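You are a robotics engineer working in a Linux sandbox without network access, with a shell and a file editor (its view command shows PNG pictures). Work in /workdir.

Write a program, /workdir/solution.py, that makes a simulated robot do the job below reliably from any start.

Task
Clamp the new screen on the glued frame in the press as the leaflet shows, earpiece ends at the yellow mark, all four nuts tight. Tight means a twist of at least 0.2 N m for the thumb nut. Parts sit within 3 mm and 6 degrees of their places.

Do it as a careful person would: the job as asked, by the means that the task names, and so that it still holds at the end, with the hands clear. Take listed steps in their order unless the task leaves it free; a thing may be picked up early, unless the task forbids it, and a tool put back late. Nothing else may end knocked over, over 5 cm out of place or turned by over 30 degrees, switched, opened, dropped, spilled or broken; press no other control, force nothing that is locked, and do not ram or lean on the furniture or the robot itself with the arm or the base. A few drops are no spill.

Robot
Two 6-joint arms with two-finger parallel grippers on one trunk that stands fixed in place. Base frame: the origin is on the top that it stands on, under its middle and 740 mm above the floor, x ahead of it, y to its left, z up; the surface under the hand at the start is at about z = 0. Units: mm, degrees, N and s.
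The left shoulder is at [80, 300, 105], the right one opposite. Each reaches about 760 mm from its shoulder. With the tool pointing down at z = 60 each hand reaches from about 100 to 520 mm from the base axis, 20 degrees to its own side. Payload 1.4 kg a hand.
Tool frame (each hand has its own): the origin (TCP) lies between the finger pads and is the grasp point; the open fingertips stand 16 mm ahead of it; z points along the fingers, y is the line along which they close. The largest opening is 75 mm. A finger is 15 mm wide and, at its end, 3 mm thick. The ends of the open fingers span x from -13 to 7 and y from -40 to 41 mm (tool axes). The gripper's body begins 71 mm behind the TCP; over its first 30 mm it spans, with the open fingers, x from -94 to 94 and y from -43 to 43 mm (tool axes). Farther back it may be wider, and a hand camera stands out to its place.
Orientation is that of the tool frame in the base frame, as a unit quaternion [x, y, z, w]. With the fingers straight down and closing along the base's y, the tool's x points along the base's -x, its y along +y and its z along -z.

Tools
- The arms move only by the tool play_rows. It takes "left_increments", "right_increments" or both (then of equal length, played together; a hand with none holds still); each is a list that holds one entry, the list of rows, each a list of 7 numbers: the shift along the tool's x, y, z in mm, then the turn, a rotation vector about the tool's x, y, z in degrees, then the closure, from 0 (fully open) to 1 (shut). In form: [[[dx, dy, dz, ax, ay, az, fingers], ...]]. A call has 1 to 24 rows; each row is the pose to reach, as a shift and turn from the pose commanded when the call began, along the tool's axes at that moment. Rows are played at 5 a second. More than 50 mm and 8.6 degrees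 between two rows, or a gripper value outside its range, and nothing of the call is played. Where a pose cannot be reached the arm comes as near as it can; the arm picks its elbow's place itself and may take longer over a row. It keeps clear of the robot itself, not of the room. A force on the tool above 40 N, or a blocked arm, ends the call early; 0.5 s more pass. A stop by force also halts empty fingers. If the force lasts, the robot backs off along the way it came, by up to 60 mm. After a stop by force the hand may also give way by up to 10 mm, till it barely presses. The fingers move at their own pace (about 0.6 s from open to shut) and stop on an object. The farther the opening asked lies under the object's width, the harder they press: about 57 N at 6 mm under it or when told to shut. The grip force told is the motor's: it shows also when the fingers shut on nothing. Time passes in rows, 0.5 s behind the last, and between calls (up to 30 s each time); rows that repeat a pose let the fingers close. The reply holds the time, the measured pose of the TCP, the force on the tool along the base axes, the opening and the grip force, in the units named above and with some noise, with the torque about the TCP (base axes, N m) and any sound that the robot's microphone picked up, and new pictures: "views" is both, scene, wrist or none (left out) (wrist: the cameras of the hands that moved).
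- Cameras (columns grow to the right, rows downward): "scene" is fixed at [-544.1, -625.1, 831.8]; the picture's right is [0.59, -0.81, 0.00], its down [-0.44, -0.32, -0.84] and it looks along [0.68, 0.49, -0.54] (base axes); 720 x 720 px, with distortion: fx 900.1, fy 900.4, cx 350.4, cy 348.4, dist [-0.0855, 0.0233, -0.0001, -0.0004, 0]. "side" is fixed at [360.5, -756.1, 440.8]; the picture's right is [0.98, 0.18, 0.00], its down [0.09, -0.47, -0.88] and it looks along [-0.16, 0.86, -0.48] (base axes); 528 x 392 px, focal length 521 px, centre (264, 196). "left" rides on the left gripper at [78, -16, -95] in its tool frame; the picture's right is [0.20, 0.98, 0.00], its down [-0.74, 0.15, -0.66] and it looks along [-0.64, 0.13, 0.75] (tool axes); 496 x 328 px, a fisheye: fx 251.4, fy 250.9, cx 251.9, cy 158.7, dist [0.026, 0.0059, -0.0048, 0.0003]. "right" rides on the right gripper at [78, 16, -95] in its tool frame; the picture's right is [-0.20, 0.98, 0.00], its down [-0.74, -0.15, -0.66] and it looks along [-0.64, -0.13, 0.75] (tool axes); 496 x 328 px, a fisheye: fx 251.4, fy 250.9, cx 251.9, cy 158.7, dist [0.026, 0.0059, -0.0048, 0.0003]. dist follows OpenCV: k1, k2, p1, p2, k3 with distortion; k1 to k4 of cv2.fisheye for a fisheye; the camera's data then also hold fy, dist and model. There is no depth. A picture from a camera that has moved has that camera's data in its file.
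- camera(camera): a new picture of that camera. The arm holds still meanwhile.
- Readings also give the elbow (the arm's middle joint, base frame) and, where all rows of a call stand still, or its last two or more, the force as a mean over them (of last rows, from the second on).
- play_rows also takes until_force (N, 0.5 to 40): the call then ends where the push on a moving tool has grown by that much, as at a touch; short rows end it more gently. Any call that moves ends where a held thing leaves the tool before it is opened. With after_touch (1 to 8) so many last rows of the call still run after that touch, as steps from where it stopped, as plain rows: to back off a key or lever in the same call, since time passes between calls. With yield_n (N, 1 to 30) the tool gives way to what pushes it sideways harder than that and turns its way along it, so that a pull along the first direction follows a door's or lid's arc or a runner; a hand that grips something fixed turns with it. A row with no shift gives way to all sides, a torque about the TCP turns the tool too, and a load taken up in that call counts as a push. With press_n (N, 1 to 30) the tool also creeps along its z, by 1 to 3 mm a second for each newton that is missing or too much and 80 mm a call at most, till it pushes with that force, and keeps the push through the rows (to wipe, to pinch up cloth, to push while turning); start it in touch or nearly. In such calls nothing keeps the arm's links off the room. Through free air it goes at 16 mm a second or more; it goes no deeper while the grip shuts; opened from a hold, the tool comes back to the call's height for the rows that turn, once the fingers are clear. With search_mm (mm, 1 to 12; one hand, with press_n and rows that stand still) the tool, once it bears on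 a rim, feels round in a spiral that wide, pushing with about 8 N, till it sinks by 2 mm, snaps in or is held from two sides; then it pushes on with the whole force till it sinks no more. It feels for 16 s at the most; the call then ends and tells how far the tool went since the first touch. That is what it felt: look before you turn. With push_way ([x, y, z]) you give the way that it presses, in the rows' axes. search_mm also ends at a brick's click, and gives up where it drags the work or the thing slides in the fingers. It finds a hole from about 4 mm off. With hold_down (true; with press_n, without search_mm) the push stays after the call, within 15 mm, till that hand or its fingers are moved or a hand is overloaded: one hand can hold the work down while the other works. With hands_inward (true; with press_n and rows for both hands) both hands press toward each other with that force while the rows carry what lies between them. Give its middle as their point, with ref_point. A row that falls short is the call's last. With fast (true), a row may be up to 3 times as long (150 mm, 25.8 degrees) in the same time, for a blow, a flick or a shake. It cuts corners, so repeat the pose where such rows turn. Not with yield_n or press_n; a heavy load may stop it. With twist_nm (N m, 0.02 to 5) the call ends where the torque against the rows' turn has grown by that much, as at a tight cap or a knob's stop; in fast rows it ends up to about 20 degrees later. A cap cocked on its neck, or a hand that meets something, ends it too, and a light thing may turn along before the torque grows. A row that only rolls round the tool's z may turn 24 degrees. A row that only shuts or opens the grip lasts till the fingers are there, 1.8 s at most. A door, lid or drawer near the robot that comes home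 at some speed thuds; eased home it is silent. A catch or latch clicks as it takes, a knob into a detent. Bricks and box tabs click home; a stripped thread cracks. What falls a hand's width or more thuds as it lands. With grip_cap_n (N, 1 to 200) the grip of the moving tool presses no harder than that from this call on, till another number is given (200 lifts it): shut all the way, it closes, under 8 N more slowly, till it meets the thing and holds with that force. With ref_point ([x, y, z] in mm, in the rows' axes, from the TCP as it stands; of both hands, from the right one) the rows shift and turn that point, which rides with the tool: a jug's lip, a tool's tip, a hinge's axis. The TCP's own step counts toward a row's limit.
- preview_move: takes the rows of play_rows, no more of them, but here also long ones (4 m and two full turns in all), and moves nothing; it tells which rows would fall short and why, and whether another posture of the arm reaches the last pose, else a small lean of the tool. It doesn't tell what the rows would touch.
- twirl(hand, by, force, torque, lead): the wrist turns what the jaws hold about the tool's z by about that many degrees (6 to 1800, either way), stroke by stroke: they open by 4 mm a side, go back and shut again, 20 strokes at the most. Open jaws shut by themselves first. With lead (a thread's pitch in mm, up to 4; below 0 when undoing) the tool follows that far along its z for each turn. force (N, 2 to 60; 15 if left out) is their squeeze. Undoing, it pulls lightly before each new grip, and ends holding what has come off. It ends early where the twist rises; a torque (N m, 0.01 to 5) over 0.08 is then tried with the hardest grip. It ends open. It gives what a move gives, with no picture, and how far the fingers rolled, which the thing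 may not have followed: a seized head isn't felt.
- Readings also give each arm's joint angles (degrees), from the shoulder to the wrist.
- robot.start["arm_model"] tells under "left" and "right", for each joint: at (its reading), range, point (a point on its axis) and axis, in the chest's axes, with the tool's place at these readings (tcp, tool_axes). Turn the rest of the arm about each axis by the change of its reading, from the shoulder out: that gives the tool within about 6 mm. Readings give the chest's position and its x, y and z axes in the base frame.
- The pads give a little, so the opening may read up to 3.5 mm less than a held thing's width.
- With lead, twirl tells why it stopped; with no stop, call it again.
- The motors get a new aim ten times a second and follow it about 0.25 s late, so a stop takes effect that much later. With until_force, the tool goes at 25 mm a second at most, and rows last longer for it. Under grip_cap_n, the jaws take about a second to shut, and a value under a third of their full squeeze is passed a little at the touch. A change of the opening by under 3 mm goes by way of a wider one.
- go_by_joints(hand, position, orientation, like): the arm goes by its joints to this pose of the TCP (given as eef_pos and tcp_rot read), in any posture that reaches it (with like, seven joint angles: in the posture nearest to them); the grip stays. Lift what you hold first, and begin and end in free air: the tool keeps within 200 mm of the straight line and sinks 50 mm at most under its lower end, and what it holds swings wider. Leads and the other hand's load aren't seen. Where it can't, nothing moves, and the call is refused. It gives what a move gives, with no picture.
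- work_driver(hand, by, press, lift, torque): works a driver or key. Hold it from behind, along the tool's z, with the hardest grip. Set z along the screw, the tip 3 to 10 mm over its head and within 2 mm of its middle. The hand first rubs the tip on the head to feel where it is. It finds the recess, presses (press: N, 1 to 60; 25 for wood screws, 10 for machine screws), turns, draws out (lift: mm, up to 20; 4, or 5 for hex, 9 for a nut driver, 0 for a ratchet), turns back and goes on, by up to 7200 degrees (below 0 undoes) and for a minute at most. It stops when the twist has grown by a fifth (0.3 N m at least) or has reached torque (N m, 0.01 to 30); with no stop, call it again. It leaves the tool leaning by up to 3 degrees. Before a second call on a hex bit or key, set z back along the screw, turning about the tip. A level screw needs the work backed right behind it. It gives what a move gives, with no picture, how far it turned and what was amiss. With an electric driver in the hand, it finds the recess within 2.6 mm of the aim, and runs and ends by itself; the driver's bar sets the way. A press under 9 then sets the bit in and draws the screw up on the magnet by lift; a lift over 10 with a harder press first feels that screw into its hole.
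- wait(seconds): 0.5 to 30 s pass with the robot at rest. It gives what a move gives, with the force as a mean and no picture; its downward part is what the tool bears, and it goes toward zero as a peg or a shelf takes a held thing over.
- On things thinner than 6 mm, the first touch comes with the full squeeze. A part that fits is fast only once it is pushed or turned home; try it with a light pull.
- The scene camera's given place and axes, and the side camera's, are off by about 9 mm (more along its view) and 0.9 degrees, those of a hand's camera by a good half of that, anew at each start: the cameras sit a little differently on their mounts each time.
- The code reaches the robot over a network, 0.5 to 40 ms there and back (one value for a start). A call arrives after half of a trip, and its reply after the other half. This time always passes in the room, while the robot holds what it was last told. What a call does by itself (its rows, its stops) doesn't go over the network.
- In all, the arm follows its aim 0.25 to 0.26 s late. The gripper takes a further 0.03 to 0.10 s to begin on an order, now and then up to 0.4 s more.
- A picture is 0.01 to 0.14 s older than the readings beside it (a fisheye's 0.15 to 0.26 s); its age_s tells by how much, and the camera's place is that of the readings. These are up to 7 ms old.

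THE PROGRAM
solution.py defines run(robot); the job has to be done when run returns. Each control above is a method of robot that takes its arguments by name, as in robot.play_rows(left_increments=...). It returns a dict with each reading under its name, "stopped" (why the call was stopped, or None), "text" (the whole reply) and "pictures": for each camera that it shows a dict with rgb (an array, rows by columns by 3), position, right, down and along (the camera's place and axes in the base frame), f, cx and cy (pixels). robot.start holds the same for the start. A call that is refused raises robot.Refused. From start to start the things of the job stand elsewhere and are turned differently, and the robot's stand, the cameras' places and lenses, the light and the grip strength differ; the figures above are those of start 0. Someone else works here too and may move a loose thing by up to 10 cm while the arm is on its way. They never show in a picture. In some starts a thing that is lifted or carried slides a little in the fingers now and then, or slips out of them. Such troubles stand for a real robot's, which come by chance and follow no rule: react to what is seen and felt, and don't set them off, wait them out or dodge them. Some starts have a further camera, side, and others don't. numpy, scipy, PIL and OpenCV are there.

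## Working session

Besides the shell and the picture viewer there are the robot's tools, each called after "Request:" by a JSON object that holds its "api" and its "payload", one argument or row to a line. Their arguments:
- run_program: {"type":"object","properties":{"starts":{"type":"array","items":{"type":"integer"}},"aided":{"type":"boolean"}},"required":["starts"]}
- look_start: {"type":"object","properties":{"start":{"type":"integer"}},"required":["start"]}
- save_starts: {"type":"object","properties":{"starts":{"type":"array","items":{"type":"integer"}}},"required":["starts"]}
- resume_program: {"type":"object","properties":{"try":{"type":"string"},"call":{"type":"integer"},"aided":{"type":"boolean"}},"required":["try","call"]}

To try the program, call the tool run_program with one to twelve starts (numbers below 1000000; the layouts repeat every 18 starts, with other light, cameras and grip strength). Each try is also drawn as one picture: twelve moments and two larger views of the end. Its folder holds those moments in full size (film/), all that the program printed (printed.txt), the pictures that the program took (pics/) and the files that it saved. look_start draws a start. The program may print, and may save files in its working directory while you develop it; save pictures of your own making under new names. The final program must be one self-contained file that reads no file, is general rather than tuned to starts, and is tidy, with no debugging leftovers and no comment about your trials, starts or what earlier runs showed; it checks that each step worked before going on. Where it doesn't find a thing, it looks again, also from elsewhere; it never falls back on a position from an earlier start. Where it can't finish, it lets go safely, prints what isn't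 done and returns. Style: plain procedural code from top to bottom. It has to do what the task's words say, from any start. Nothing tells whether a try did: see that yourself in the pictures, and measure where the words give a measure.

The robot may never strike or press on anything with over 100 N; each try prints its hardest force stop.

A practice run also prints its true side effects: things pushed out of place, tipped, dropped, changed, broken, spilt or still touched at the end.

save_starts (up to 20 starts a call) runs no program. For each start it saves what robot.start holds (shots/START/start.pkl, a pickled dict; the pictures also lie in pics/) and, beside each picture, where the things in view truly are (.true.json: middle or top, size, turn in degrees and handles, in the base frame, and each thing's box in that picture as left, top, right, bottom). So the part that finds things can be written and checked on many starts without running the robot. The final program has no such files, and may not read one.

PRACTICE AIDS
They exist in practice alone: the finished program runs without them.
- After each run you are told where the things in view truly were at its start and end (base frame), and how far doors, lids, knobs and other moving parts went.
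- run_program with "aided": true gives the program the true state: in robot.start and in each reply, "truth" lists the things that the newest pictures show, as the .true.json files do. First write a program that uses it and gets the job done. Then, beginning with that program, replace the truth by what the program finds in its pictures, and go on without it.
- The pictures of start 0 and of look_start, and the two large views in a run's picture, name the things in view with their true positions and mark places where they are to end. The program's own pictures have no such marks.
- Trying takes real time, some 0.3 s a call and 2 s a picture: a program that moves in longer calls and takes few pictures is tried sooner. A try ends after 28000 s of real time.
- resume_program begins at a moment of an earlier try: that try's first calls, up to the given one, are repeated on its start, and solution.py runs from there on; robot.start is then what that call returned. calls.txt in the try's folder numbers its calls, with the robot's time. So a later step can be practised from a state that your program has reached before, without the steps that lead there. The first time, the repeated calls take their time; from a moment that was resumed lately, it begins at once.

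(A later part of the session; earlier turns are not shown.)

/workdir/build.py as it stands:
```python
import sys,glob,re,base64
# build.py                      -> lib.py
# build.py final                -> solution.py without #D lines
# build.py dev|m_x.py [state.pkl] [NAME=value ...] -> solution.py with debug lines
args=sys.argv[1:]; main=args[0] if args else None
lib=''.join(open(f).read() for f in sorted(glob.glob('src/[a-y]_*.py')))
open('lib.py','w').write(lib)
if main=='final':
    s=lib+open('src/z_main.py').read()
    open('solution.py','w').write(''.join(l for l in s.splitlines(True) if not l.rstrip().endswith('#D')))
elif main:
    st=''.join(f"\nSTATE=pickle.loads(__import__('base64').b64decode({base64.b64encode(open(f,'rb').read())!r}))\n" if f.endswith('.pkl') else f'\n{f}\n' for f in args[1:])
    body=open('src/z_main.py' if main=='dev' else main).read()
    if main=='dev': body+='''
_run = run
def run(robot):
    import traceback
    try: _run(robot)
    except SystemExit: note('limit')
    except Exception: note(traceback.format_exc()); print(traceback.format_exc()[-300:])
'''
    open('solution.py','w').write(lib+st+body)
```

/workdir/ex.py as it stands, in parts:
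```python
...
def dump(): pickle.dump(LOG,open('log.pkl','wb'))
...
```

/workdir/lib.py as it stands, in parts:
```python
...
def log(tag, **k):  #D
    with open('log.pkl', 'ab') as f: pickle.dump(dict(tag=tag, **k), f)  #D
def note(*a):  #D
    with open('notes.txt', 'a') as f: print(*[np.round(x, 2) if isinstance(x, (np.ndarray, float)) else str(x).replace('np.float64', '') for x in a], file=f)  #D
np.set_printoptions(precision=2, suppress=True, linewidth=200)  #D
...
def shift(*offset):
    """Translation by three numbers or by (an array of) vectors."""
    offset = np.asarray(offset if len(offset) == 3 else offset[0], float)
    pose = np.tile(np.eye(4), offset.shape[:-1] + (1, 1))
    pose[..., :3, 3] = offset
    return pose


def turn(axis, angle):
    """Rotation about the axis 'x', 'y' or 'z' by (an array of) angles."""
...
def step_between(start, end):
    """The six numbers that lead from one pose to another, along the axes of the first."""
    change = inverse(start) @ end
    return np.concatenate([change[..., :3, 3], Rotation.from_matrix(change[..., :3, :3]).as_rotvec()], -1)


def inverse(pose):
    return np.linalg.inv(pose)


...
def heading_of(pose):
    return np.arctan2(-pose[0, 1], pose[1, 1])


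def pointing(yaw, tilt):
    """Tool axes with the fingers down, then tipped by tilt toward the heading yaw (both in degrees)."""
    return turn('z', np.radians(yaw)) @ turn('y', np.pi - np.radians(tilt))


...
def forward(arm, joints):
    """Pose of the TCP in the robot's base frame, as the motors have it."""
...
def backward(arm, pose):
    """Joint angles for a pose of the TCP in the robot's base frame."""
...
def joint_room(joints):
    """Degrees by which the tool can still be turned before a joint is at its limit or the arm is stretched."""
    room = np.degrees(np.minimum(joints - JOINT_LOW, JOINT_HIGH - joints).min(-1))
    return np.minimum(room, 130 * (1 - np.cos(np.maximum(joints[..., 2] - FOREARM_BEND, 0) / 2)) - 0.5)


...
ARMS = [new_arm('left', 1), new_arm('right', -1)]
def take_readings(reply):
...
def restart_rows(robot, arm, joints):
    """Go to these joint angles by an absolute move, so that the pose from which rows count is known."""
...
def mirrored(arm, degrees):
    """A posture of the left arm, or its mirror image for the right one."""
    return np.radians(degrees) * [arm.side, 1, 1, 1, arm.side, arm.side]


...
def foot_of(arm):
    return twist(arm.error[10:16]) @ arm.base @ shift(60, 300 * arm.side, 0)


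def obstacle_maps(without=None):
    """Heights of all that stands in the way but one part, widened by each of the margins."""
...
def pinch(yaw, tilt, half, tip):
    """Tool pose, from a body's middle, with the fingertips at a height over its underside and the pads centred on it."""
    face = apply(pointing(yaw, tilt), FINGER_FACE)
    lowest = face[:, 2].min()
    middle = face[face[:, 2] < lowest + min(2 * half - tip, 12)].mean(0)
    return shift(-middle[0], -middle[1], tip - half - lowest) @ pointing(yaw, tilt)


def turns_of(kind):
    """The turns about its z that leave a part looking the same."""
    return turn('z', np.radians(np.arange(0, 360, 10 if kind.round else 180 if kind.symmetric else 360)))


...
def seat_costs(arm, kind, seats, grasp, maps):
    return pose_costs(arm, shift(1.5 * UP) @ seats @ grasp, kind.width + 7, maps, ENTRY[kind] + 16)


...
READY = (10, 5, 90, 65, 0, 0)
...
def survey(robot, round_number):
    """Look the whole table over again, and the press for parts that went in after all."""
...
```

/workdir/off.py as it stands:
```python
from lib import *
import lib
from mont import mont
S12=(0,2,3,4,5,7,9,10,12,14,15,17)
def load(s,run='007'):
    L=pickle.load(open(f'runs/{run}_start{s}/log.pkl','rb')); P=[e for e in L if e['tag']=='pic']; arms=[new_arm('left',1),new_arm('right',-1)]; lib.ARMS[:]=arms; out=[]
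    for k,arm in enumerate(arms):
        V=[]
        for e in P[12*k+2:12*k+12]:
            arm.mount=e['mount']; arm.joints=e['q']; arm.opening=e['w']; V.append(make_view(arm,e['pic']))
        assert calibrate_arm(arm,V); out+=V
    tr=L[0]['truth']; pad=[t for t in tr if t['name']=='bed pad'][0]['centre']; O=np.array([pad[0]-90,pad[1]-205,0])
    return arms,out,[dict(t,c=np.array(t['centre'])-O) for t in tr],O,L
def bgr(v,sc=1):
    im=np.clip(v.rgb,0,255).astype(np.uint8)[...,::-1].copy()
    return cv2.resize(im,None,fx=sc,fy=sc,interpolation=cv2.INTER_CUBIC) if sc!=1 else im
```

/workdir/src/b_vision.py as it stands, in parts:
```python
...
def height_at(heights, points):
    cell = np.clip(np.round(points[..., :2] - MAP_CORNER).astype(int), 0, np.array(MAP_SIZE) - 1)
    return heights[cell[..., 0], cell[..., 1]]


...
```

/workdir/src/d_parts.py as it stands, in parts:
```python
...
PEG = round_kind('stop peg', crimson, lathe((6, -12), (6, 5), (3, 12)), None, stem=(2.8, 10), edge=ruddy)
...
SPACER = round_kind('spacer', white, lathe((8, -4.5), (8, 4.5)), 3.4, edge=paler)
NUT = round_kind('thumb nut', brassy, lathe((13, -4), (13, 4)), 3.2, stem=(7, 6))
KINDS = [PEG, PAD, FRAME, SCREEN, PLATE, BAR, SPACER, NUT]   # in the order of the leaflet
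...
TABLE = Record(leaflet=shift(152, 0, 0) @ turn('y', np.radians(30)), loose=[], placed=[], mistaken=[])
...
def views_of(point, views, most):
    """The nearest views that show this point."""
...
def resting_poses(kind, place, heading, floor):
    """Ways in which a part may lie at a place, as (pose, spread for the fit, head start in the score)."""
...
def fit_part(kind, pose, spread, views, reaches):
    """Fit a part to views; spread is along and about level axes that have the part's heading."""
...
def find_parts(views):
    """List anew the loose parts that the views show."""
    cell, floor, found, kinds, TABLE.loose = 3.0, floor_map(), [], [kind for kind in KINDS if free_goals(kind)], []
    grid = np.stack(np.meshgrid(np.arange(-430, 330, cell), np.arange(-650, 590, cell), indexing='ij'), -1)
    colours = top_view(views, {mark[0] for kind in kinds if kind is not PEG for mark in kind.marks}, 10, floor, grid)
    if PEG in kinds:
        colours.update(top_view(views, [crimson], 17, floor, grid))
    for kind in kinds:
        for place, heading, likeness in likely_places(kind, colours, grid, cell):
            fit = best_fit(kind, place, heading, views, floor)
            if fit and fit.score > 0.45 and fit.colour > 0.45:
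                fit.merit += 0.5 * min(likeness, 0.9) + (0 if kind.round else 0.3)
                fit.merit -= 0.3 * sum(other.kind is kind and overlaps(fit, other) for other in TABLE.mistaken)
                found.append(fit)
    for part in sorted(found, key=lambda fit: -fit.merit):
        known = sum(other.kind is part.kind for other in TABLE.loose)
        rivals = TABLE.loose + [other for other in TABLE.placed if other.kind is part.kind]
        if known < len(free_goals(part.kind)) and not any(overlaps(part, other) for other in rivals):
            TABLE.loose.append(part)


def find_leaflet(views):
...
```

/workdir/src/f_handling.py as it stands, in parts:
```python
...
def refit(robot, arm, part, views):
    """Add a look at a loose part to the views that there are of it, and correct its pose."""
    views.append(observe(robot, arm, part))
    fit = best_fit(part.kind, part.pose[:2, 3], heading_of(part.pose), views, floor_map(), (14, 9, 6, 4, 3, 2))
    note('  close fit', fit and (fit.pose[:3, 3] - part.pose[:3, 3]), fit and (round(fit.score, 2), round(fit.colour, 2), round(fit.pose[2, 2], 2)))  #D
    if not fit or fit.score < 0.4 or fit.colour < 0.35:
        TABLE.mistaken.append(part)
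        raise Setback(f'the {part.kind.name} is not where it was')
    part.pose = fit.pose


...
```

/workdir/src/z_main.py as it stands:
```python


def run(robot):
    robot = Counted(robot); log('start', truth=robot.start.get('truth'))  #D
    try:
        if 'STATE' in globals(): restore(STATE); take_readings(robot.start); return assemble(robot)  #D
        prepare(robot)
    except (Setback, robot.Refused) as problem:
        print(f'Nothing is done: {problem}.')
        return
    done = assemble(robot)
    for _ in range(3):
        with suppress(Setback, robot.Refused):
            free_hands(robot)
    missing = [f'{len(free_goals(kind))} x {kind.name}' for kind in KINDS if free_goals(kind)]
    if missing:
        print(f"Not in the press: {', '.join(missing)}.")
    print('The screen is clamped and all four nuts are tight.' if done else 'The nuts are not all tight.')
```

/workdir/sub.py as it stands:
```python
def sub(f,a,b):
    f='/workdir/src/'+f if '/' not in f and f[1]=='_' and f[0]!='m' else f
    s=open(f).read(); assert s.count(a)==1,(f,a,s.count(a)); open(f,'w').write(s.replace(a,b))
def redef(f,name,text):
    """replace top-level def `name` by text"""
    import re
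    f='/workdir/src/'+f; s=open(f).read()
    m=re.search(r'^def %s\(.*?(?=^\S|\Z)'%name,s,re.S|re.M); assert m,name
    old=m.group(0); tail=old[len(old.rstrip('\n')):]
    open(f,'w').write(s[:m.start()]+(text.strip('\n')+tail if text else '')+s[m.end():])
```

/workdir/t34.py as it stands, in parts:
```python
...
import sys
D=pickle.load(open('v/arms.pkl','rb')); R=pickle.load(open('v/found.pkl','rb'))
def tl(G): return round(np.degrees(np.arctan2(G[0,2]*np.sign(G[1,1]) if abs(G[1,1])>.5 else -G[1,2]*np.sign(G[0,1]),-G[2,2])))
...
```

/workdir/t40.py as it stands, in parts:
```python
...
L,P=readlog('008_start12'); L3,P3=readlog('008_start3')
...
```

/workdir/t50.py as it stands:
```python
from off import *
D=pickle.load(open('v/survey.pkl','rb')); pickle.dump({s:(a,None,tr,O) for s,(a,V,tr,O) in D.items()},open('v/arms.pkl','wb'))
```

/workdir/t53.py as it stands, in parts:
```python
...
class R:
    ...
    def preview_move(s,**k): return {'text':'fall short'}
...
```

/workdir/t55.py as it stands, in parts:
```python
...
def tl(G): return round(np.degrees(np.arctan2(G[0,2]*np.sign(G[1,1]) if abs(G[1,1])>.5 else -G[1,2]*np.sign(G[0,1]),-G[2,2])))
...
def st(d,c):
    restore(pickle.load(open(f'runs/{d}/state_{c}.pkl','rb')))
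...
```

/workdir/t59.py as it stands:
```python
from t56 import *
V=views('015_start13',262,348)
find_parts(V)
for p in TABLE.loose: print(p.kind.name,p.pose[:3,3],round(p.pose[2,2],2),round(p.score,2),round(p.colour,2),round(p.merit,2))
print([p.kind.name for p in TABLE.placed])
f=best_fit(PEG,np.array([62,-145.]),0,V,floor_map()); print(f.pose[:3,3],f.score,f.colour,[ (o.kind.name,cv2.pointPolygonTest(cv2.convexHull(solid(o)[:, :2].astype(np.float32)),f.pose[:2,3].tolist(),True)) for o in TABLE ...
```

```bash
cd /workdir && cat > t60.py <<'E'
# finder regression against truth on the surveyed layouts
from off import *
import sys
D=pickle.load(open('v/survey.pkl','rb')); L0=TABLE.leaflet; R={}
for s,(arms,V,tr,O) in D.items():
    lib.ARMS[:]=arms; TABLE.leaflet=L0; TABLE.loose=[]; TABLE.placed=[]; find_leaflet(V); find_parts(V)
    R[s]=(TABLE.leaflet,[(KINDS.index(p.kind),p.pose,p.merit) for p in TABLE.loose]); bad=[]
    for t in tr:
        k=[k for k in KINDS if t['name'].startswith(k.name)]
        if not k: continue
        c=[p for p in TABLE.loose if p.kind is k[0]]; p=min(c,key=lambda p:np.linalg.norm(p.pose[:2,3]-t['c'][:2])); d=np.linalg.norm(p.pose[:2,3]-t['c'][:2]); tl=np.degrees(np.arccos(abs(p.pose[2,2]))); tt=min(t['tilt'],180-t['tilt'])
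        if d>7 or abs(tl-tt)>10: bad.append((k[0].name[-5:],t['c'].round().astype(int).tolist(),round(d),round(tl),tt,round(p.score,2)))
    print(s,[sum(p.kind is k for p in TABLE.loose) for k in KINDS],[min([round(float(p.score),2) for p in TABLE.loose if p.kind is k]+[9]) for k in (PEG,SPACER,NUT)],str(bad).replace('np.float64',''))
if len(sys.argv)>1: pickle.dump(R,open('v/found.pkl','wb'))
E
time python t60.py
python - <<'E'
from sub import *
redef('d_parts.py','settled','''
def along_sight(point, height, view):
    """A point moved to another height along the line on which a view sees it."""
    sight = point - view.camera[:3, 3]
    return np.append((point + sight * (height - point[2]) / min(sight[2], -0.6 * np.linalg.norm(sight)))[:2], height)
''')
redef('d_parts.py','best_fit','''
def best_fit(kind, point, heading, views, floor, reaches=(7, 5, 3, 2)):
    """The part as it lies where its middle seems to be at this point, or None."""
    views, fits = views_of(point, views, 3), []
    for pose, spread, bonus in resting_poses(kind, point[:2], heading, floor) if views else []:
        if kind.round:
            pose[:3, 3] = along_sight(point, pose[2, 3], views[0])
        fit = fit_part(kind, pose, spread, views, reaches)
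        fit.merit = fit.score + 0.3 * fit.colour + bonus
        if abs(fit.pose[2, 2]) > 0.997 and abs(fit.pose[2, 3] - pose[2, 3]) < 3:
            fit.pose = shift(along_sight(fit.pose[:3, 3], pose[2, 3], views[0])) @ turn('z', heading_of(fit.pose))
        fits.append(fit)
    return max(fits, key=lambda fit: fit.merit, default=None)
''')
sub('d_parts.py',"fit = best_fit(kind, place, heading, views, floor)","fit = best_fit(kind, np.append(place, height_at(floor, place) + (17 if kind is PEG else 10)), heading, views, floor)")
sub('f_handling.py',"best_fit(part.kind, part.pose[:2, 3],","best_fit(part.kind, part.pose[:3, 3],")
E
python build.py; python t60.py; sed -i 's/np.array(\[62,-145.\])/np.array([62,-145.,14])/' t59.py; python t59.py | grep peg
```

```text
0 [6, 1, 1, 1, 1, 2, 4, 4] [0.77, 0.64, 0.65] []
2 [6, 1, 1, 1, 1, 2, 4, 4] [0.76, 0.67, 0.66] []
3 [6, 1, 1, 1, 1, 2, 4, 4] [0.68, 0.6, 0.66] []
4 [6, 1, 1, 1, 1, 2, 4, 4] [0.79, 0.6, 0.62] [('p peg', [-160, -101, 6], 7, 89, 90, (0.79))]
5 [6, 1, 1, 1, 1, 2, 4, 4] [0.77, 0.64, 0.76] []
7 [6, 1, 1, 1, 1, 2, 4, 4] [0.88, 0.7, 0.63] []
9 [6, 1, 1, 1, 1, 2, 4, 4] [0.68, 0.61, 0.55] []
10 [6, 1, 1, 1, 1, 2, 4, 4] [0.88, 0.65, 0.56] [('p peg', [132, -157, 25], 9, 0, 0, (0.92))]
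12 [6, 1, 1, 1, 1, 2, 4, 4] [0.87, 0.64, 0.72] []
14 [6, 1, 1, 1, 1, 2, 4, 4] [0.78, 0.69, 0.61] []
15 [6, 1, 1, 1, 1, 2, 4, 4] [0.8, 0.65, 0.71] []
17 [6, 1, 1, 1, 1, 2, 4, 4] [0.88, 0.61, 0.64] []
0 [6, 1, 1, 1, 1, 2, 4, 4] [0.78, 0.64, 0.65] []
2 [6, 1, 1, 1, 1, 2, 4, 4] [0.76, 0.67, 0.66] []
3 [6, 1, 1, 1, 1, 2, 4, 4] [0.68, 0.6, 0.66] []
4 [6, 1, 1, 1, 1, 2, 4, 4] [0.81, 0.59, 0.62] [('p peg', [-160, -101, 6], 7, 90, 90, (0.81))]
5 [6, 1, 1, 1, 1, 2, 4, 4] [0.76, 0.63, 0.76] []
7 [6, 1, 1, 1, 1, 2, 4, 4] [0.88, 0.7, 0.63] []
9 [6, 1, 1, 1, 1, 2, 4, 4] [0.7, 0.63, 0.55] []
10 [6, 1, 1, 1, 1, 2, 4, 4] [0.88, 0.64, 0.54] [('p peg', [132, -157, 25], 9, 0, 0, (0.92))]
12 [6, 1, 1, 1, 1, 2, 4, 4] [0.86, 0.64, 0.72] []
14 [6, 1, 1, 1, 1, 2, 4, 4] [0.78, 0.7, 0.62] []
15 [6, 1, 1, 1, 1, 2, 4, 4] [0.8, 0.65, 0.71] []
17 [6, 1, 1, 1, 1, 2, 4, 4] [0.88, 0.61, 0.64] []
stop peg [124.49  21.49  30.  ] 1.0 0.95 1.0 1.76
stop peg [  67.45 -142.77   14.69] 0.01 0.66 0.93 1.26
['stop peg', 'stop peg', 'stop peg', 'stop peg']
[  67.49 -142.71   14.65] 0.6544159122545293 0.9325106669280488 [('stop peg', 5.96023886717869)]
real	1m22.050s
user	1m34.577s
sys	0m1.736s
```

```bash
cd /workdir && cat > t61.py <<'E'
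from t55 import *
for d,c in (('015_start9',58),('015_start13',58),('015_start17',58)):
    import os
    c=min(int(f[6:-4]) for f in os.listdir('runs/'+d) if f.startswith('state_'))
    st(d,c); keep=TABLE.loose; print(d,[foot_of(a)[:2,3].round() for a in ARMS])
    for empty in (True,False):
      TABLE.loose=[] if empty else keep; maps=obstacle_maps()
      for tilt in (51,48,44,40,-34,-27):
        for up in (0,4):
            lying=turn('y',np.pi/2)  # top along +x
            yaw=180 if tilt>0 else 0
            G=inverse(lying)@shift(up,0,0)@pinch(yaw,tilt,6,1.5); o=[]
            for g in PEG.goals:
                r=[]
                for a in ARMS:
                    c=seat_costs(a,PEG,g@turns_of(PEG),G,maps); r.append(f'{c.min():.0f}' if np.isfinite(c.min()) else '-')
                o.append('/'.join(r))
            print('  empty' if empty else '  full ',tilt,tl(G),up,G[:3,3].round(1),o)
E
python t61.py
```

```text
015_start9 [array([-325.,  199.]), array([-320., -397.])]
  empty 51 -39 0 [-9.8 -0.   7.3] ['3/-', '1/1', '1/-', '1/1', '3/-', '1/3']
  empty 51 -39 4 [-9.8 -0.  11.3] ['1/-', '1/1', '0/-', '0/1', '1/-', '1/3']
  empty 48 -42 0 [-10.3  -0.    7.2] ['-/-', '3/2', '1/7', '1/2', '3/-', '1/3']
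  empty 48 -42 4 [-10.3  -0.   11.2] ['3/-', '1/1', '1/5', '1/2', '3/-', '1/3']
  empty 44 -46 0 [-10.8  -0.    7.1] ['-/-', '-/-', '-/-', '-/-', '-/-', '-/-']
  empty 44 -46 4 [-10.8  -0.   11.1] ['-/-', '3/4', '3/6', '3/5', '3/-', '3/3']
  empty 40 -50 0 [-11.3  -0.    6.7] ['-/-', '-/-', '-/-', '-/-', '-/-', '-/-']
  empty 40 -50 4 [-11.3  -0.   10.7] ['-/-', '-/-', '-/-', '-/-', '-/-', '-/-']
  empty -34 56 0 [-11.8   0.   -4.9] ['-/-', '-/-', '-/-', '-/-', '-/-', '-/-']
  empty -34 56 4 [-11.8   0.   -0.9] ['-/-', '-/-', '-/-', '-/-', '-/-', '-/-']
  empty -27 63 0 [-12.3   0.   -2. ] ['-/-', '-/-', '-/-', '-/-', '-/-', '-/-']
  empty -27 63 4 [-12.3   0.    2. ] ['-/-', '-/-', '-/-', '-/-', '-/-', '-/-']
  full  51 -39 0 [-9.8 -0.   7.3] ['-/-', '1/-', '3/-', '1/3', '3/-', '1/3']
  full  51 -39 4 [-9.8 -0.  11.3] ['3/-', '1/3', '1/-', '0/1', '3/-', '1/3']
  full  48 -42 0 [-10.3  -0.    7.2] ['-/-', '3/-', '3/7', '1/3', '3/-', '1/3']
  full  48 -42 4 [-10.3  -0.   11.2] ['-/-', '1/-', '3/5', '1/3', '3/-', '1/3']
  full  44 -46 0 [-10.8  -0.    7.1] ['-/-', '-/-', '-/-', '-/-', '-/-', '-/-']
  full  44 -46 4 [-10.8  -0.   11.1] ['-/-', '3/-', '-/6', '3/-', '3/-', '3/3']
  full  40 -50 0 [-11.3  -0.    6.7] ['-/-', '-/-', '-/-', '-/-', '-/-', '-/-']
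  full  40 -50 4 [-11.3  -0.   10.7] ['-/-', '-/-', '-/-', '-/-', '-/-', '-/-']
  full  -34 56 0 [-11.8   0.   -4.9] ['-/-', '-/-', '-/-', '-/-', '-/-', '-/-']
  full  -34 56 4 [-11.8   0.   -0.9] ['-/-', '-/-', '-/-', '-/-', '-/-', '-/-']
  full  -27 63 0 [-12.3   0.   -2. ] ['-/-', '-/-', '-/-', '-/-', '-/-', '-/-']
  full  -27 63 4 [-12.3   0.    2. ] ['-/-', '-/-', '-/-', '-/-', '-/-', '-/-']
015_start13 [array([-321.,  198.]), array([-332., -399.])]
  empty 51 -39 0 [-9.8 -0.   7.3] ['3/-', '1/1', '1/-', '1/3', '3/-', '1/3']
  empty 51 -39 4 [-9.8 -0.  11.3] ['1/-', '1/1', '0/-', '0/1', '1/-', '1/3']
  empty 48 -42 0 [-10.3  -0.    7.2] ['-/-', '3/3', '1/-', '1/3', '3/-', '1/3']
  empty 48 -42 4 [-10.3  -0.   11.2] ['3/-', '1/1', '1/-', '1/3', '3/-', '1/3']
  empty 44 -46 0 [-10.8  -0.    7.1] ['-/-', '-/-', '-/-', '-/-', '-/-', '-/-']
  empty 44 -46 4 [-10.8  -0.   11.1] ['-/-', '3/5', '3/7', '3/-', '3/-', '3/3']
  empty 40 -50 0 [-11.3  -0.    6.7] ['-/-', '-/-', '-/-', '-/-', '-/-', '-/-']
  empty 40 -50 4 [-11.3  -0.   10.7] ['-/-', '-/-', '-/-', '-/-', '-/-', '-/-']
  empty -34 56 0 [-11.8   0.   -4.9] ['-/-', '-/-', '-/-', '-/-', '-/-', '-/-']
  empty -34 56 4 [-11.8   0.   -0.9] ['-/-', '-/-', '-/-', '-/-', '-/-', '-/-']
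  empty -27 63 0 [-12.3   0.   -2. ] ['-/-', '-/-', '-/-', '-/-', '-/-', '-/-']
  empty -27 63 4 [-12.3   0.    2. ] ['-/-', '-/-', '-/-', '-/-', '-/-', '-/-']
  full  51 -39 0 [-9.8 -0.   7.3] ['-/-', '1/-', '3/-', '1/3', '3/-', '3/3']
  full  51 -39 4 [-9.8 -0.  11.3] ['3/-', '1/5', '1/-', '1/1', '3/-', '3/3']
  full  48 -42 0 [-10.3  -0.    7.2] ['-/-', '3/-', '3/-', '3/3', '3/-', '3/3']
  full  48 -42 4 [-10.3  -0.   11.2] ['-/-', '1/-', '3/-', '3/3', '3/-', '3/3']
  full  44 -46 0 [-10.8  -0.    7.1] ['-/-', '-/-', '-/-', '-/-', '-/-', '-/-']
  full  44 -46 4 [-10.8  -0.   11.1] ['-/-', '3/-', '-/7', '3/-', '-/-', '-/3']
  full  40 -50 0 [-11.3  -0.    6.7] ['-/-', '-/-', '-/-', '-/-', '-/-', '-/-']
  full  40 -50 4 [-11.3  -0.   10.7] ['-/-', '-/-', '-/-', '-/-', '-/-', '-/-']
  full  -34 56 0 [-11.8   0.   -4.9] ['-/-', '-/-', '-/-', '-/-', '-/-', '-/-']
  full  -34 56 4 [-11.8   0.   -0.9] ['-/-', '-/-', '-/-', '-/-', '-/-', '-/-']
  full  -27 63 0 [-12.3   0.   -2. ] ['-/-', '-/-', '-/-', '-/-', '-/-', '-/-']
  full  -27 63 4 [-12.3   0.    2. ] ['-/-', '-/-', '-/-', '-/-', '-/-', '-/-']
015_start17 [array([-271.,  349.]), array([-266., -248.])]
  empty 51 -39 0 [-9.8 -0.   7.3] ['3/3', '5/1', '1/1', '2/1', '3/3', '-/3']
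  empty 51 -39 4 [-9.8 -0.  11.3] ['1/1', '5/1', '1/0', '1/0', '1/3', '-/1']
  empty 48 -42 0 [-10.3  -0.    7.2] ['-/-', '-/1', '3/1', '2/1', '3/3', '-/3']
  empty 48 -42 4 [-10.3  -0.   11.2] ['3/3', '-/1', '3/1', '1/1', '3/3', '-/3']
  empty 44 -46 0 [-10.8  -0.    7.1] ['-/-', '-/-', '-/-', '-/-', '-/-', '-/-']
  empty 44 -46 4 [-10.8  -0.   11.1] ['-/-', '-/3', '3/3', '3/3', '3/3', '-/3']
  empty 40 -50 0 [-11.3  -0.    6.7] ['-/-', '-/-', '-/-', '-/-', '-/-', '-/-']
  empty 40 -50 4 [-11.3  -0.   10.7] ['-/-', '-/-', '-/-', '-/-', '-/-', '-/-']
  empty -34 56 0 [-11.8   0.   -4.9] ['-/-', '-/-', '-/-', '-/-', '-/-', '-/-']
  empty -34 56 4 [-11.8   0.   -0.9] ['-/-', '-/-', '-/-', '-/-', '-/-', '-/-']
  empty -27 63 0 [-12.3   0.   -2. ] ['-/-', '-/-', '-/-', '-/-', '-/-', '-/-']
  empty -27 63 4 [-12.3   0.    2. ] ['-/-', '-/-', '-/-', '-/-', '-/-', '-/-']
  full  51 -39 0 [-9.8 -0.   7.3] ['-/3', '5/-', '1/3', '2/3', '3/3', '-/3']
  full  51 -39 4 [-9.8 -0.  11.3] ['3/1', '5/3', '1/1', '1/1', '1/3', '-/1']
  full  48 -42 0 [-10.3  -0.    7.2] ['-/-', '-/-', '3/3', '2/3', '3/3', '-/3']
  full  48 -42 4 [-10.3  -0.   11.2] ['-/3', '-/-', '3/1', '1/3', '3/3', '-/3']
  full  44 -46 0 [-10.8  -0.    7.1] ['-/-', '-/-', '-/-', '-/-', '-/-', '-/-']
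  full  44 -46 4 [-10.8  -0.   11.1] ['-/-', '-/-', '-/3', '3/-', '3/3', '-/3']
  full  40 -50 0 [-11.3  -0.    6.7] ['-/-', '-/-', '-/-', '-/-', '-/-', '-/-']
  full  40 -50 4 [-11.3  -0.   10.7] ['-/-', '-/-', '-/-', '-/-', '-/-', '-/-']
  full  -34 56 0 [-11.8   0.   -4.9] ['-/-', '-/-', '-/-', '-/-', '-/-', '-/-']
  full  -34 56 4 [-11.8   0.   -0.9] ['-/-', '-/-', '-/-', '-/-', '-/-', '-/-']
  full  -27 63 0 [-12.3   0.   -2. ] ['-/-', '-/-', '-/-', '-/-', '-/-', '-/-']
  full  -27 63 4 [-12.3   0.    2. ] ['-/-', '-/-', '-/-', '-/-', '-/-', '-/-']
```

```bash
cd /workdir && python t55.py 2>&1 | tail -12; python - <<'E'
from t55 import *
st('015_start17',183)
for p in TABLE.loose: print(p.kind.name,p.pose[:3,3].round(),[(inverse(foot_of(a))@p.pose)[:2,3].round() for a in ARMS])
E
ls runs/015_start17 | head -30; python summ.py 015_start17 | head -12
```

```text
   right Gtilt 129 tilt 40 room 23.9 gap 1.8 [  6. -19.  16.] pick 0.5 seat inf elbow [236.]
   right Gtilt 124 tilt 35 room 21.7 gap 1.8 [  6. -19.  16.] pick 0.5 seat inf elbow [229.]
   right Gtilt -116 tilt 27 room 9.5 gap 1.6 [ -6. -19.  16.] pick 0.6 seat inf elbow [233.]
part stop peg [-205.59 -272.25   22.  ] axis [0. 0. 1.] feet [array([-272.,  351.]), array([-267., -249.])]
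   left Gtilt 40 tilt 40 room 2.7 gap -93.2 [  6. -26. -19.] pick inf seat 0.4 elbow [244.]
   left Gtilt 40 tilt 40 room 2.8 gap -95.2 [  6. -26. -19.] pick inf seat 0.4 elbow [245.]
   left Gtilt 40 tilt 40 room 3.0 gap -96.7 [  6. -26. -19.] pick inf seat 0.4 elbow [245.]
   left Gtilt 44 tilt 44 room 7.0 gap -94.8 [  6. -26. -19.] pick inf seat 0.4 elbow [258.]
   right Gtilt -20 tilt 20 room 17.4 gap 13.6 [ -6. -19.  16.] pick 6.1 seat 1.1 elbow [51.]
   right Gtilt -20 tilt 20 room 16.9 gap 15.1 [ -6. -19.  16.] pick 6.0 seat 1.1 elbow [51.]
   right Gtilt -20 tilt 20 room 16.4 gap 17.1 [ -6. -19.  16.] pick 5.9 seat 1.2 elbow [51.]
   right Gtilt -27 tilt 27 room 16.6 gap 13.5 [ -6. -19.  16.] pick 6.5 seat 3.6 elbow [51.]
clamp bar [ -0. 355.  13.] [array([272.,   3.]), array([270., 602.])]
new screen [-90. 205.  17.] [array([ 181., -146.]), array([179., 453.])]
pressure plate [  98. -295.   14.] [array([ 367., -648.]), array([365., -48.])]
clamp bar [ -0. 305.  13.] [array([271., -47.]), array([270., 552.])]
bed pad [ 92. 205.  18.] [array([ 363., -148.]), array([362., 451.])]
stop peg [-206. -272.   22.] [array([  63., -623.]), array([ 62., -24.])]
spacer [-94. -67.  12.] [array([ 176., -419.]), array([174., 180.])]
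thumb nut [ -56. -297.   18.] [array([ 213., -649.]), array([211., -50.])]
thumb nut [ -33. -195.   18.] [array([ 236., -547.]), array([234.,  53.])]
thumb nut [-218.  -67.   10.] [array([  52., -418.]), array([ 50., 181.])]
thumb nut [-114. -269.   18.] [array([ 155., -621.]), array([153., -21.])]
spacer [-178. -181.    4.] [array([  92., -533.]), array([90., 67.])]
spacer [ 189. -426.    4.] [array([ 457., -779.]), array([ 454., -180.])]
spacer [119.  54.  12.] [array([ 390., -299.]), array([388., 300.])]
calls.txt
film
film.png
log.pkl
notes.txt
pics
printed.txt
solution.py
state_110.pkl
state_135.pkl
state_158.pkl
state_183.pkl
state_187.pkl
state_191.pkl
state_197.pkl
state_203.pkl
state_209.pkl
state_213.pkl
state_219.pkl
state_225.pkl
state_231.pkl
state_235.pkl
state_239.pkl
state_245.pkl
state_251.pkl
state_257.pkl
state_261.pkl
state_267.pkl
state_273.pkl
state_279.pkl
## 015_start17
c54 t95 | stop peg right [-11.8 -436.1 22] 1.0 D 0.5 cf g10.9 tilt7 >[0,-68.5,36],0.0 p3 h-0.8 s0.9/1.0
c78 t144 | stop peg left [-197.7 40.1 22] 1.0 D 0.7 cf g10.7 tilt7 >[0,68.5,36],0.1 p6 h0.1 s0.9/0.8
c110 t209 | stop peg right [94.9 -124.7 30] 1.0 D 1.3 cf g10.5 tilt7 >[-35.5,-52,36],0.7 p1 h0.1 s0.9/1.0
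c135 t253 | stop peg right [122.3 -198.8 30] 1.0 D 1.4 cf g10.0 tilt7 >[35.5,-52,36],0.7 p3 h-0.7 s0.9/1.0
c158 t292 | stop peg right [-183.0 -332.4 22] 1.0 D 2.0 cf g10.5 tilt0 >[-35.5,52,36],0.8 p3 h-0.6 s0.9/1.0
c183 t338 | stop peg right [-205.5 -272.2 22] 1.0 D 7.2 | preview right hand would fall short: row 16, 17, 18 (row 16: the arm would meet the robot's body; short by 25. | preview right hand would fall short: row 16, 17, 18 (row 16: the arm would meet the robot's body; short by 17. | preview right hand would fall short: row 17, 18, 19 (row 17: the arm would meet the robot's body; short by 21. | preview right hand would fall short: row 16, 17, 18 (row 16: the arm would meet the robot's body; short by 9.0
c187 t338 | stop peg right [-205.5 -272.2 22] 1.0 D 9.7 | preview right hand would fall short: row 16, 17, 18 (row 16: the arm would meet the robot's body; short by 34. | preview right hand would fall short: row 16, 17, 18 (row 16: the arm would meet the robot's body; short by 23. | preview right hand would fall short: row 17, 18, 19 (row 17: the arm would meet the robot's body; short by 34. | preview right hand would fall short: row 16, 17, 18 (row 16: the arm would meet the robot's body; short by 18.
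c191 t338 | stop peg right [-205.5 -272.2 22] 1.0 D 10.6 | preview right hand would fall short: row 16, 17, 18 (row 16: the arm would meet the robot's body; short by 23. | preview right hand would fall short: row 16, 17, 18 (row 16: the arm would meet the robot's body; short by 18. | preview right hand would fall short: row 16, 17, 18 (row 16: the arm would meet the robot's body; short by 14. | preview right hand would fall short: row 18, 19, 20 (row 18: the arm would meet the robot's body; short by 27. | preview right hand would fall short: row 17, 18, 19 (row 17: the arm would meet the robot's body; short by 15. | preview right hand would fall short: row 16, 17, 18 (row 16: the arm would meet the robot's body; short by 11.
c197 t338 | stop peg right [-205.5 -272.2 22] 1.0 D 13.9 | preview right hand would fall short: row 16, 17, 18 (row 16: the arm would meet the robot's body; short by 25. | preview right hand would fall short: row 16, 17, 18 (row 16: the arm would meet the robot's body; short by 21. | preview right hand would fall short: row 17, 18, 19 (row 17: the arm would meet the robot's body; short by 20. | preview right hand would fall short: row 18, 19, 20 (row 18: the arm would meet the robot's body; short by 21. | preview right hand would fall short: row 17, 18, 19 (row 17: the arm would meet the robot's body; short by 16. | preview right hand would fall short: row 16, 17, 18 (row 16: the arm would meet the robot's body; short by 15.
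c203 t338 | stop peg right [-205.5 -272.2 22] 1.0 D 14.3 | preview right hand would fall short: row 15, 16, 17 (row 15: the arm would meet the robot's body; short by 40. | preview right hand would fall short: row 16 (row 16: the arm would meet the robot's body; short by 22.0 mm and | preview right hand would fall short: row 16 (row 16: the arm would meet the robot's body; short by 16.0 mm and | preview right hand would fall short: row 17 (row 17: the arm would meet the robot's body; short by 32.0 mm and | preview right hand would fall short: row 16 (row 16: the arm would meet the robot's body; short by 11.0 mm and | preview right hand would fall short: row 16 (row 16: the arm would meet the robot's body; short by 4.0 mm and 
c209 t338 | stop peg right [-205.5 -272.2 22] 1.0 D 17.0 | preview right hand would fall short: row 16, 17, 18 (row 16: the arm would meet the robot's body; short by 49. | preview right hand would fall short: row 16, 17, 18 (row 16: the arm would meet the robot's body; short by 36. | preview right hand would fall short: row 17, 18, 19 (row 17: the arm would meet the robot's body; short by 49. | preview right hand would fall short: row 16, 17, 18 (row 16: the arm would meet the robot's body; short by 28.Traceback (most recent call last):
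  File "/workdir/summ.py", line 10, in <module>
    if line and line!=last: print(line)
                            ~~~~~^^^^^^
BrokenPipeError: [Errno 32] Broken pipe
```

Request:
{"api": "look_start", "payload": {
  "start": 17
}}

```text
t: 0.0
left_eef_pos: [396.5, 295.7, 121.5]
left_tcp_rot: [0.0, 1.0, -0.004, -0.003]
left_ft_force: [-0.2, 0.9, 0.5]
left_ft_torque: [0.0, -0.01, -0.01]
left_gripper_width: 75.1
left_grasp_force: 0.0
left_joint angles: [0.5, 24.8, 0.0, 75.2, 80.4, 89.6, 0.5]
left_elbow: [189.4, 300.4, 345.1]
right_eef_pos: [397.5, -295.5, 124.1]
right_tcp_rot: [0.0, 1.0, 0.004, -0.007]
right_ft_force: [-0.4, 0.6, 0.4]
right_ft_torque: [-0.02, 0.05, 0.01]
right_gripper_width: 75.2
right_grasp_force: 0.0
right_joint angles: [0.5, 25.5, 0.0, 73.7, 81.7, 89.6, 0.5]
right_elbow: [194.3, -298.8, 343.8]
chest position: [0.1, -0.0, 105.0]
chest axes: [[1.0, 0.0, 0.0], [0.0, 1.0, 0.0], [0.0, 0.0, 1.0]]
pictures: runs/016_start17/pics/000_scene.png, runs/016_start17/pics/000_right.png, runs/016_start17/pics/000_left.png, runs/016_start17/pics/000_side.png
```

View /workdir/runs/016_start17/pics/000_side.png

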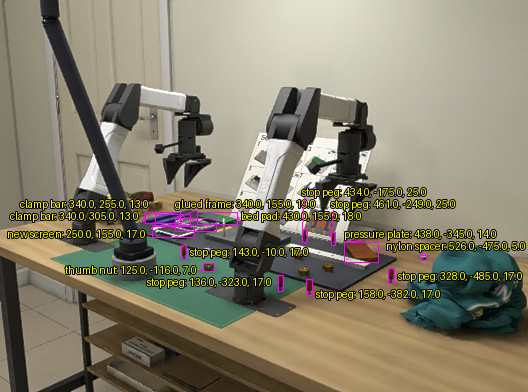

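View /workdir/runs/016_start17/pics/000_scene.png

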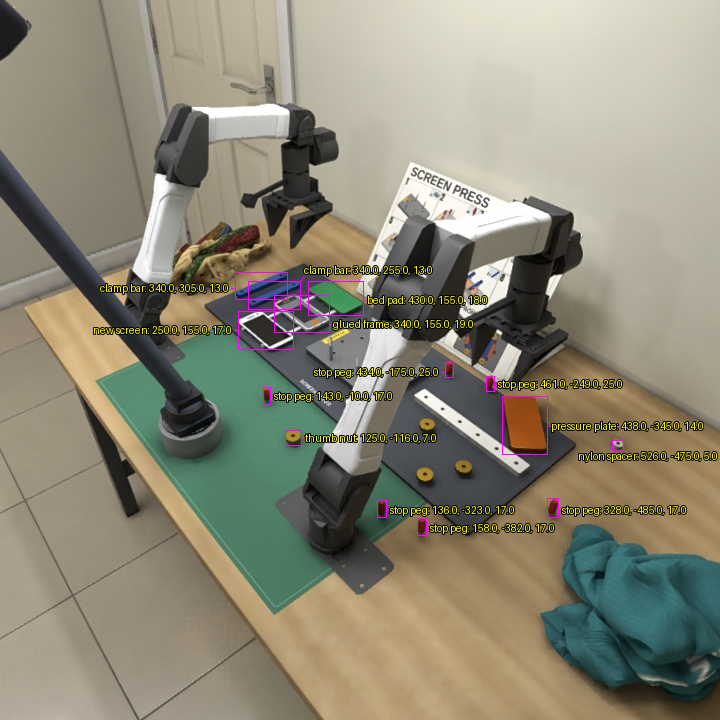

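```bash
cd /workdir && grep -l "preview_move" m_*.py; ls -t m_*.py | head; cat $(grep -l "preview_move" m_*.py | tail -2); grep -l "body" t4*.py t5*.py
```

```text
m_exp.py
m_exp.py
m_nut.py
m_dev.py
m_survey.py


def run(robot):
    take_readings(robot.start); arm = ARMS[1]
    restart_rows(robot, arm, mirrored(arm, READY))
    for z in (20, 65):
        for tilt in (-30, -15, 0, 14, 28, 42):
            for yaw in (-110, -80, -50, -25, 0, 25, 50, 80, 110):
                poses = [shift(60 + r, -300, z) @ pointing(yaw, tilt) for r in np.arange(300, 70, -10)]
                poses = [T for T in poses if joint_room(backward(arm, T)) > 1]
                if len(poses) < 3: continue
                st = step_between(forward(arm, arm.command), np.array(poses))
                try:
                    r = robot.preview_move(right_increments=[np.column_stack([st[:, :3], np.degrees(st[:, 3:]), np.full(len(st), 0.4)]).tolist()])
                    log('preview', poses=poses, z=z, tilt=tilt, yaw=yaw, text=r['text'])
                except robot.Refused as e: note('refused', e)
    # the pole in the middle
    for yaw in (-60, 0, 60, 120, 180):
        for tilt in (0, 14, 35):
            for way in (0, -45, -90):
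                poses = [shift(r * np.cos(np.radians(way)), r * np.sin(np.radians(way)) , 20) @ pointing(yaw, tilt) for r in np.arange(230 if way > -60 else 140, 10, -10)]
                poses = [T for T in poses if joint_room(backward(arm, T)) > 1]
                if len(poses) < 3: continue
                st = step_between(forward(arm, arm.command), np.array([shift(250, -150, 120) @ pointing(yaw / 2, 10)] + poses))
                try:
                    r = robot.preview_move(right_increments=[np.column_stack([st[:, :3], np.degrees(st[:, 3:]), np.full(len(st), 0.4)]).tolist()])
                    log('pole', poses=poses, way=way, tilt=tilt, yaw=yaw, text=r['text'])
                except robot.Refused as e: note('refused', e)
t40.py
t57.py
t58.py
```

```bash
cd /workdir && cat t40.py; python - <<'E'
import pickle
f=open('runs/014_start3/log.pkl','rb'); L=[]
while True:
    try: L.append(pickle.load(f))
    except Exception: break
print(len(L)); print([e['text'] for e in L if e['tag']=='preview' and 'body' in e['text']][3])
E
grep preview runs/015_start17/notes.txt | sed 's/.*short by//' | sort -n | head -5
```

```text
from dv import *
L,P=readlog('008_start12'); L3,P3=readlog('008_start3')
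# off-course move
for e in L[P[45]['i']:P[47]['i']]:
    if e['tag']=='play': print(np.degrees(e['cmd']),np.degrees(e['q']),e['T'][:3,3])
# studs
def stud_edges(top,r,ch):
    body=lathe((r,57),(r,top-ch),(r-ch,top))
    return lambda view,tr:[(*[a[k] for a,k in zip(sample_line(outline(body,inverse(tr)[:3,3]),.7),[sample_line(outline(body,inverse(tr)[:3,3]),.7)[0][:,2]>58]*2)],bright,view.free)]
V=[]
for PP,idx in((P,[32,41,50,59,67,75,78,79,83,86,91]),(P3,range(24,len(P3)))):
    for i in idx:
        e=PP[i]
        if i+1>=len(PP): continue
        if PP is P3 and (e['held'] or not PP[i-1]['held']): continue
        arm,v=view_of(e); v.open=v.free.copy()
        if arm.held: blank_part(v,v.free,arm.held.kind,tool_pose(arm)@arm.held.pose,4); v.open=v.free
        f=fit_station(v,tool_pose(arm),3,(6,4,3,2)); v.camera=f.pose@arm.mount; V.append(v)
for s in STUDS:
    VV=[v for v in V if np.linalg.norm(v.camera[:3,3]-[*s,77])<200]
    f=fit_pose(shift(*s,0),[2,2,2,1e-4,1e-4,1e-4],VV,lambda v,p:inverse(v.camera)@p,stud_edges(77,3,0.6),(5,4,3,2),0.5); print(s,len(VV),f.pose[:3,3],f.matched,f.sighted,round(f.bias,2))
ims=[]
for i in(30,127,144,145,128,142,133,41):
    arm,v=view_of(P[i]); c=tcp_px(v)
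    c={30:c+[-20,-42],127:c+[45,-15],142:c+[-18,-55],133:c+[0,-38],41:c+[35,-32]}.get(i,c+[0,8])
    ims.append(crop(v,c,(32,32),6,gain=1.3))
mont(ims,'v/a.png',4,1)
137
right hand would fall short: row 21, 22, 23 (row 21: the arm would meet the robot's body; short by 8.0 mm and 0.0 degrees; no clear posture reaches the last pose from here; it does with the tool turned by [-13.0, 27.0, 0.0] degrees about the base axes)
 3.0 mm and 0.0 degrees; no clear posture reaches the la
 3.0 mm and 0.0 degrees; no clear posture reaches the la
 3.0 mm and 0.0 degrees; no clear posture reaches the la
 3.0 mm and 0.0 degrees; no clear posture reaches the la
 4.0 mm and 1.0 degrees; another posture of the arm reaches 
```

```bash
cd /workdir && cat > t62.py <<'E'
from lib import *
import re,sys
f=open(f'runs/{sys.argv[1]}/log.pkl','rb'); L=[]
while True:
    try: L.append(pickle.load(f))
    except Exception: break
T={}
for e in L:
    if e['tag']!='preview': continue
    m=re.search(r'\(row (\d+): (.*?); short by ([\d.]+) mm',e['text']); rs=[p[0,3]-60 for p in e['poses']]
    T[e['z'],e['tilt'],e['yaw']]=f"{rs[int(m[1])-1]+float(m[3]):4.0f}{'b' if 'body' in m[2] else 'j'}" if m else f'<{rs[-1]:3.0f} '
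for z in sorted({k[0] for k in T}):
    ys=sorted({k[2] for k in T}); print('z',z,' '.join(f'{y:5d}' for y in ys))
    for t in sorted({k[1] for k in T}): print(f'{t:4d}',' '.join(T.get((z,t,y),'    -') for y in ys))
E
python t62.py 014_start3
```

```text
z 20  -110   -80   -50   -25     0    25    50    80   110
 -30  137b  106b < 80  < 80   104b  108b  110b  107b  142b
 -15  137b  122b < 80    92b  134b  138b  117b  121b  140b
   0  140b  131b  107b  118b  164b  161b  118b  128b  140b
  14  139b  134b  123b  134b  194b  185b  122b  130b  141b
  28     -  133b  131b  132b  204b  190b  126b  132b     -
  42     - <150   129b  179b  192b  182b  157b <150      -
z 65  -110   -80   -50   -25     0    25    50    80   110
 -30  138b  116b   90b < 80    90b   94b   91b  115b  137b
 -15  140b  123b   97b < 80   107b  107b   99b  122b  139b
   0  136b  128b  107b < 80   141b  140b  110b  128b  136b
  14  130b  132b  119b   92b  175b  168b  122b  131b  132b
  28     -  133b  131b  131b  209b  194b  134b  134b     -
  42     - <150   141b  150b  219b  204b  142b <150      -
```

```bash
cd /workdir && cat > m_exp.py <<'E'


def run(robot):
    take_readings(robot.start); arm = ARMS[1]
    restart_rows(robot, arm, mirrored(arm, READY))
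    for z, closure in ((12, 0.57), (13, 0.2), (30, 0.57), (60, 0.57)):
        for tilt in (-40, -34, -27, -20, -10, 0, 14, 28):
            for yaw in (-100, -80, -65, -55, -45, -35, -25, -12, 0, 15, 30, 45, 60, 80, 100):
                if z == 13 and tilt not in (-34, -20, 0): continue
                poses = [shift(60 + r, -300, z) @ pointing(yaw, tilt) for r in np.arange(220, 35, -8)]
                poses = [T for T in poses if joint_room(backward(arm, T)) > 1]
                if len(poses) < 3: continue
                st = step_between(forward(arm, arm.command), np.array(poses))
                try:
                    r = robot.preview_move(right_increments=[np.column_stack([st[:, :3], np.degrees(st[:, 3:]), np.full(len(st), closure)]).tolist()])
                    log('preview', poses=poses, z=z, tilt=tilt, yaw=yaw, text=r['text'], closure=closure)
                except robot.Refused as e: note('refused', e)
E
python build.py m_exp.py
```

```text
(no output)
```

Request:
{"api": "run_program", "payload": {
  "starts": [17],
  "aided": true
}}

```text
start 17: the program ran to its end; ended at 16 s after 406 calls; force stops 0; side effects: none; picture: runs/017_start17/film.png
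truly, at the start (base frame, mm): bed pad middle [430.0, 155.0, 18.0], turned -90.0 degrees; glued frame middle [340.0, 155.0, 19.0], turned -90.0 degrees; new screen middle [250.0, 155.0, 17.0], turned -90.0 degrees; pressure plate middle [438.0, -345.0, 14.0], turned -134.0 degrees; stop peg middle [143.0, -10.0, 17.0], turned 120.0 degrees; stop peg middle [136.0, -323.0, 17.0], turned 120.0 degrees; stop peg middle [434.0, -175.0, 25.0], turned -47.0 degrees; stop peg middle [328.0, -485.0, 17.0], turned 73.0 degrees; stop peg middle [461.0, -249.0, 25.0], turned 112.0 degrees; stop peg middle [158.0, -382.0, 17.0], turned -154.0 degrees; clamp bar middle [340.0, 255.0, 13.0], turned -90.0 degrees; clamp bar middle [340.0, 305.0, 13.0], turned -90.0 degrees; nylon spacer middle [247.0, -117.0, 13.0], turned 145.0 degrees; nylon spacer middle [458.0, 5.0, 13.0], turned -126.0 degrees; nylon spacer middle [526.0, -475.0, 5.0], turned -25.0 degrees; thumb nut middle [125.0, -116.0, 7.0], turned 35.0 degrees
truly, at the end (base frame, mm): bed pad middle [430.0, 155.0, 18.0], turned -90.0 degrees; glued frame middle [340.0, 155.0, 19.0], turned -90.0 degrees; new screen middle [250.0, 155.0, 17.0], turned -90.0 degrees; pressure plate middle [438.0, -345.0, 14.0], turned -134.0 degrees; stop peg middle [143.0, -10.0, 17.0], turned 120.0 degrees; stop peg middle [136.0, -323.0, 17.0], turned 120.0 degrees; stop peg middle [434.0, -175.0, 25.0], turned -47.0 degrees; stop peg middle [328.0, -485.0, 17.0], turned 73.0 degrees; stop peg middle [461.0, -249.0, 25.0], turned 112.0 degrees; stop peg middle [158.0, -382.0, 17.0], turned -154.0 degrees; clamp bar middle [340.0, 255.0, 13.0], turned -90.0 degrees; clamp bar middle [340.0, 305.0, 13.0], turned -90.0 degrees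; nylon spacer middle [458.0, 5.0, 13.0], turned -126.0 degrees; nylon spacer middle [526.0, -475.0, 5.0], turned -25.0 degrees; thumb nut middle [125.0, -116.0, 7.0], turned 35.0 degrees; thumb nut middle [307.0, -245.0, 15.0], turned 153.0 degrees
```

```bash
cd /workdir && python t62.py 017_start17
```

```text
z 12  -100   -80   -65   -55   -45   -35   -25   -12     0    15    30    45    60    80   100
 -40  120b   97b   86b   77b   68b   63b   70b   79b   86b   92b   94b  100b  103b   99b  122b
 -34  120b   97b   86b   79b   70b   67b   76b   88b   97b  103b  105b  109b  106b   99b  124b
 -27  123b  105b   85b   79b   72b   72b   82b   98b  110b  117b  118b  119b  107b  104b  124b
 -20  125b  114b   94b   78b   74b   76b   89b  109b  126b  132b  131b  124b  104b  112b  124b
 -10  128b  122b  110b   96b   81b   80b  103b  126b  145b  148b  145b  126b  103b  119b  125b
   0  131b  127b  120b  110b   96b  100b  120b  146b  166b  166b  157b  130b  113b  123b  129b
  14  133b  130b  130b  124b  113b  104b  136b  172b  193b  192b  174b  124b  123b  127b  133b
  28 <148   129b  131b  128b  121b  144b  163b  183b  200b  199b  166b  145b  124b  129b <148 
z 13  -100   -80   -65   -55   -45   -35   -25   -12     0    15    30    45    60    80   100
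 -40     -     -     -     -     -     -     -     -     -     -     -     -     -     -     -
 -34  121b   97b   86b   78b   70b   67b   75b   88b   97b  103b  104b  109b  106b   99b  124b
 -27     -     -     -     -     -     -     -     -     -     -     -     -     -     -     -
 -20  126b  115b   95b   78b   74b   76b   88b  109b  126b  132b  131b  124b  104b  112b  124b
 -10     -     -     -     -     -     -     -     -     -     -     -     -     -     -     -
   0  131b  128b  120b  110b   97b   99b  120b  145b  165b  166b  157b  129b  114b  124b  130b
  14     -     -     -     -     -     -     -     -     -     -     -     -     -     -     -
  28     -     -     -     -     -     -     -     -     -     -     -     -     -     -     -
z 30  -100   -80   -65   -55   -45   -35   -25   -12     0    15    30    45    60    80   100
 -40  125b  100b   85b   80b   73b   65b   67b   75b   83b   89b   89b   96b   99b  101b  123b
 -34  128b  107b   85b   80b   73b   65b   72b   85b   93b   98b   99b  103b  101b  109b  124b
 -27  130b  114b   94b   80b   73b   67b   78b   95b  105b  110b  111b  111b  102b  114b  126b
 -20  132b  120b  103b   88b   73b   68b   82b  104b  119b  125b  123b  117b  100b  120b  128b
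 -10  134b  126b  114b  102b   87b   77b   90b  119b  140b  145b  142b  123b  111b  126b  131b
   0  135b  131b  124b  115b  102b   90b  101b  137b  161b  162b  154b  118b  121b  130b  134b
  14  135b  134b  135b  130b  121b  109b  130b  169b  192b  190b  171b  130b  132b  134b  135b
  28 <148   134b  140b  138b  131b  121b  135b  190b  206b  207b  177b  129b  138b  135b <148 
z 60  -100   -80   -65   -55   -45   -35   -25   -12     0    15    30    45    60    80   100
 -40  128b  111b   96b   88b   82b   76b   68b   69b   82b   88b   88b   91b   92b  110b  126b
 -34  129b  114b  100b   90b   81b   74b   68b   74b   87b   94b   92b   92b   95b  113b  127b
 -27  130b  118b  105b   94b   84b   73b   65b   79b   95b  101b   98b   93b   99b  117b  128b
 -20  131b  121b  110b   99b   88b   77b   67b   85b  102b  107b  104b   99b  104b  120b  129b
 -10  133b  125b  115b  106b   95b   83b   73b  103b  122b  126b  122b  107b  112b  125b  130b
   0  131b  129b  123b  114b  102b   90b   80b  119b  147b  150b  140b  110b  119b  129b  130b
  14  128b  133b  131b  125b  115b  103b   94b  149b  179b  178b  159b  118b  131b  134b  128b
  28 <148   134b  138b  136b  129b  118b  134b  184b  210b  208b  179b  132b  140b  135b <148 
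```

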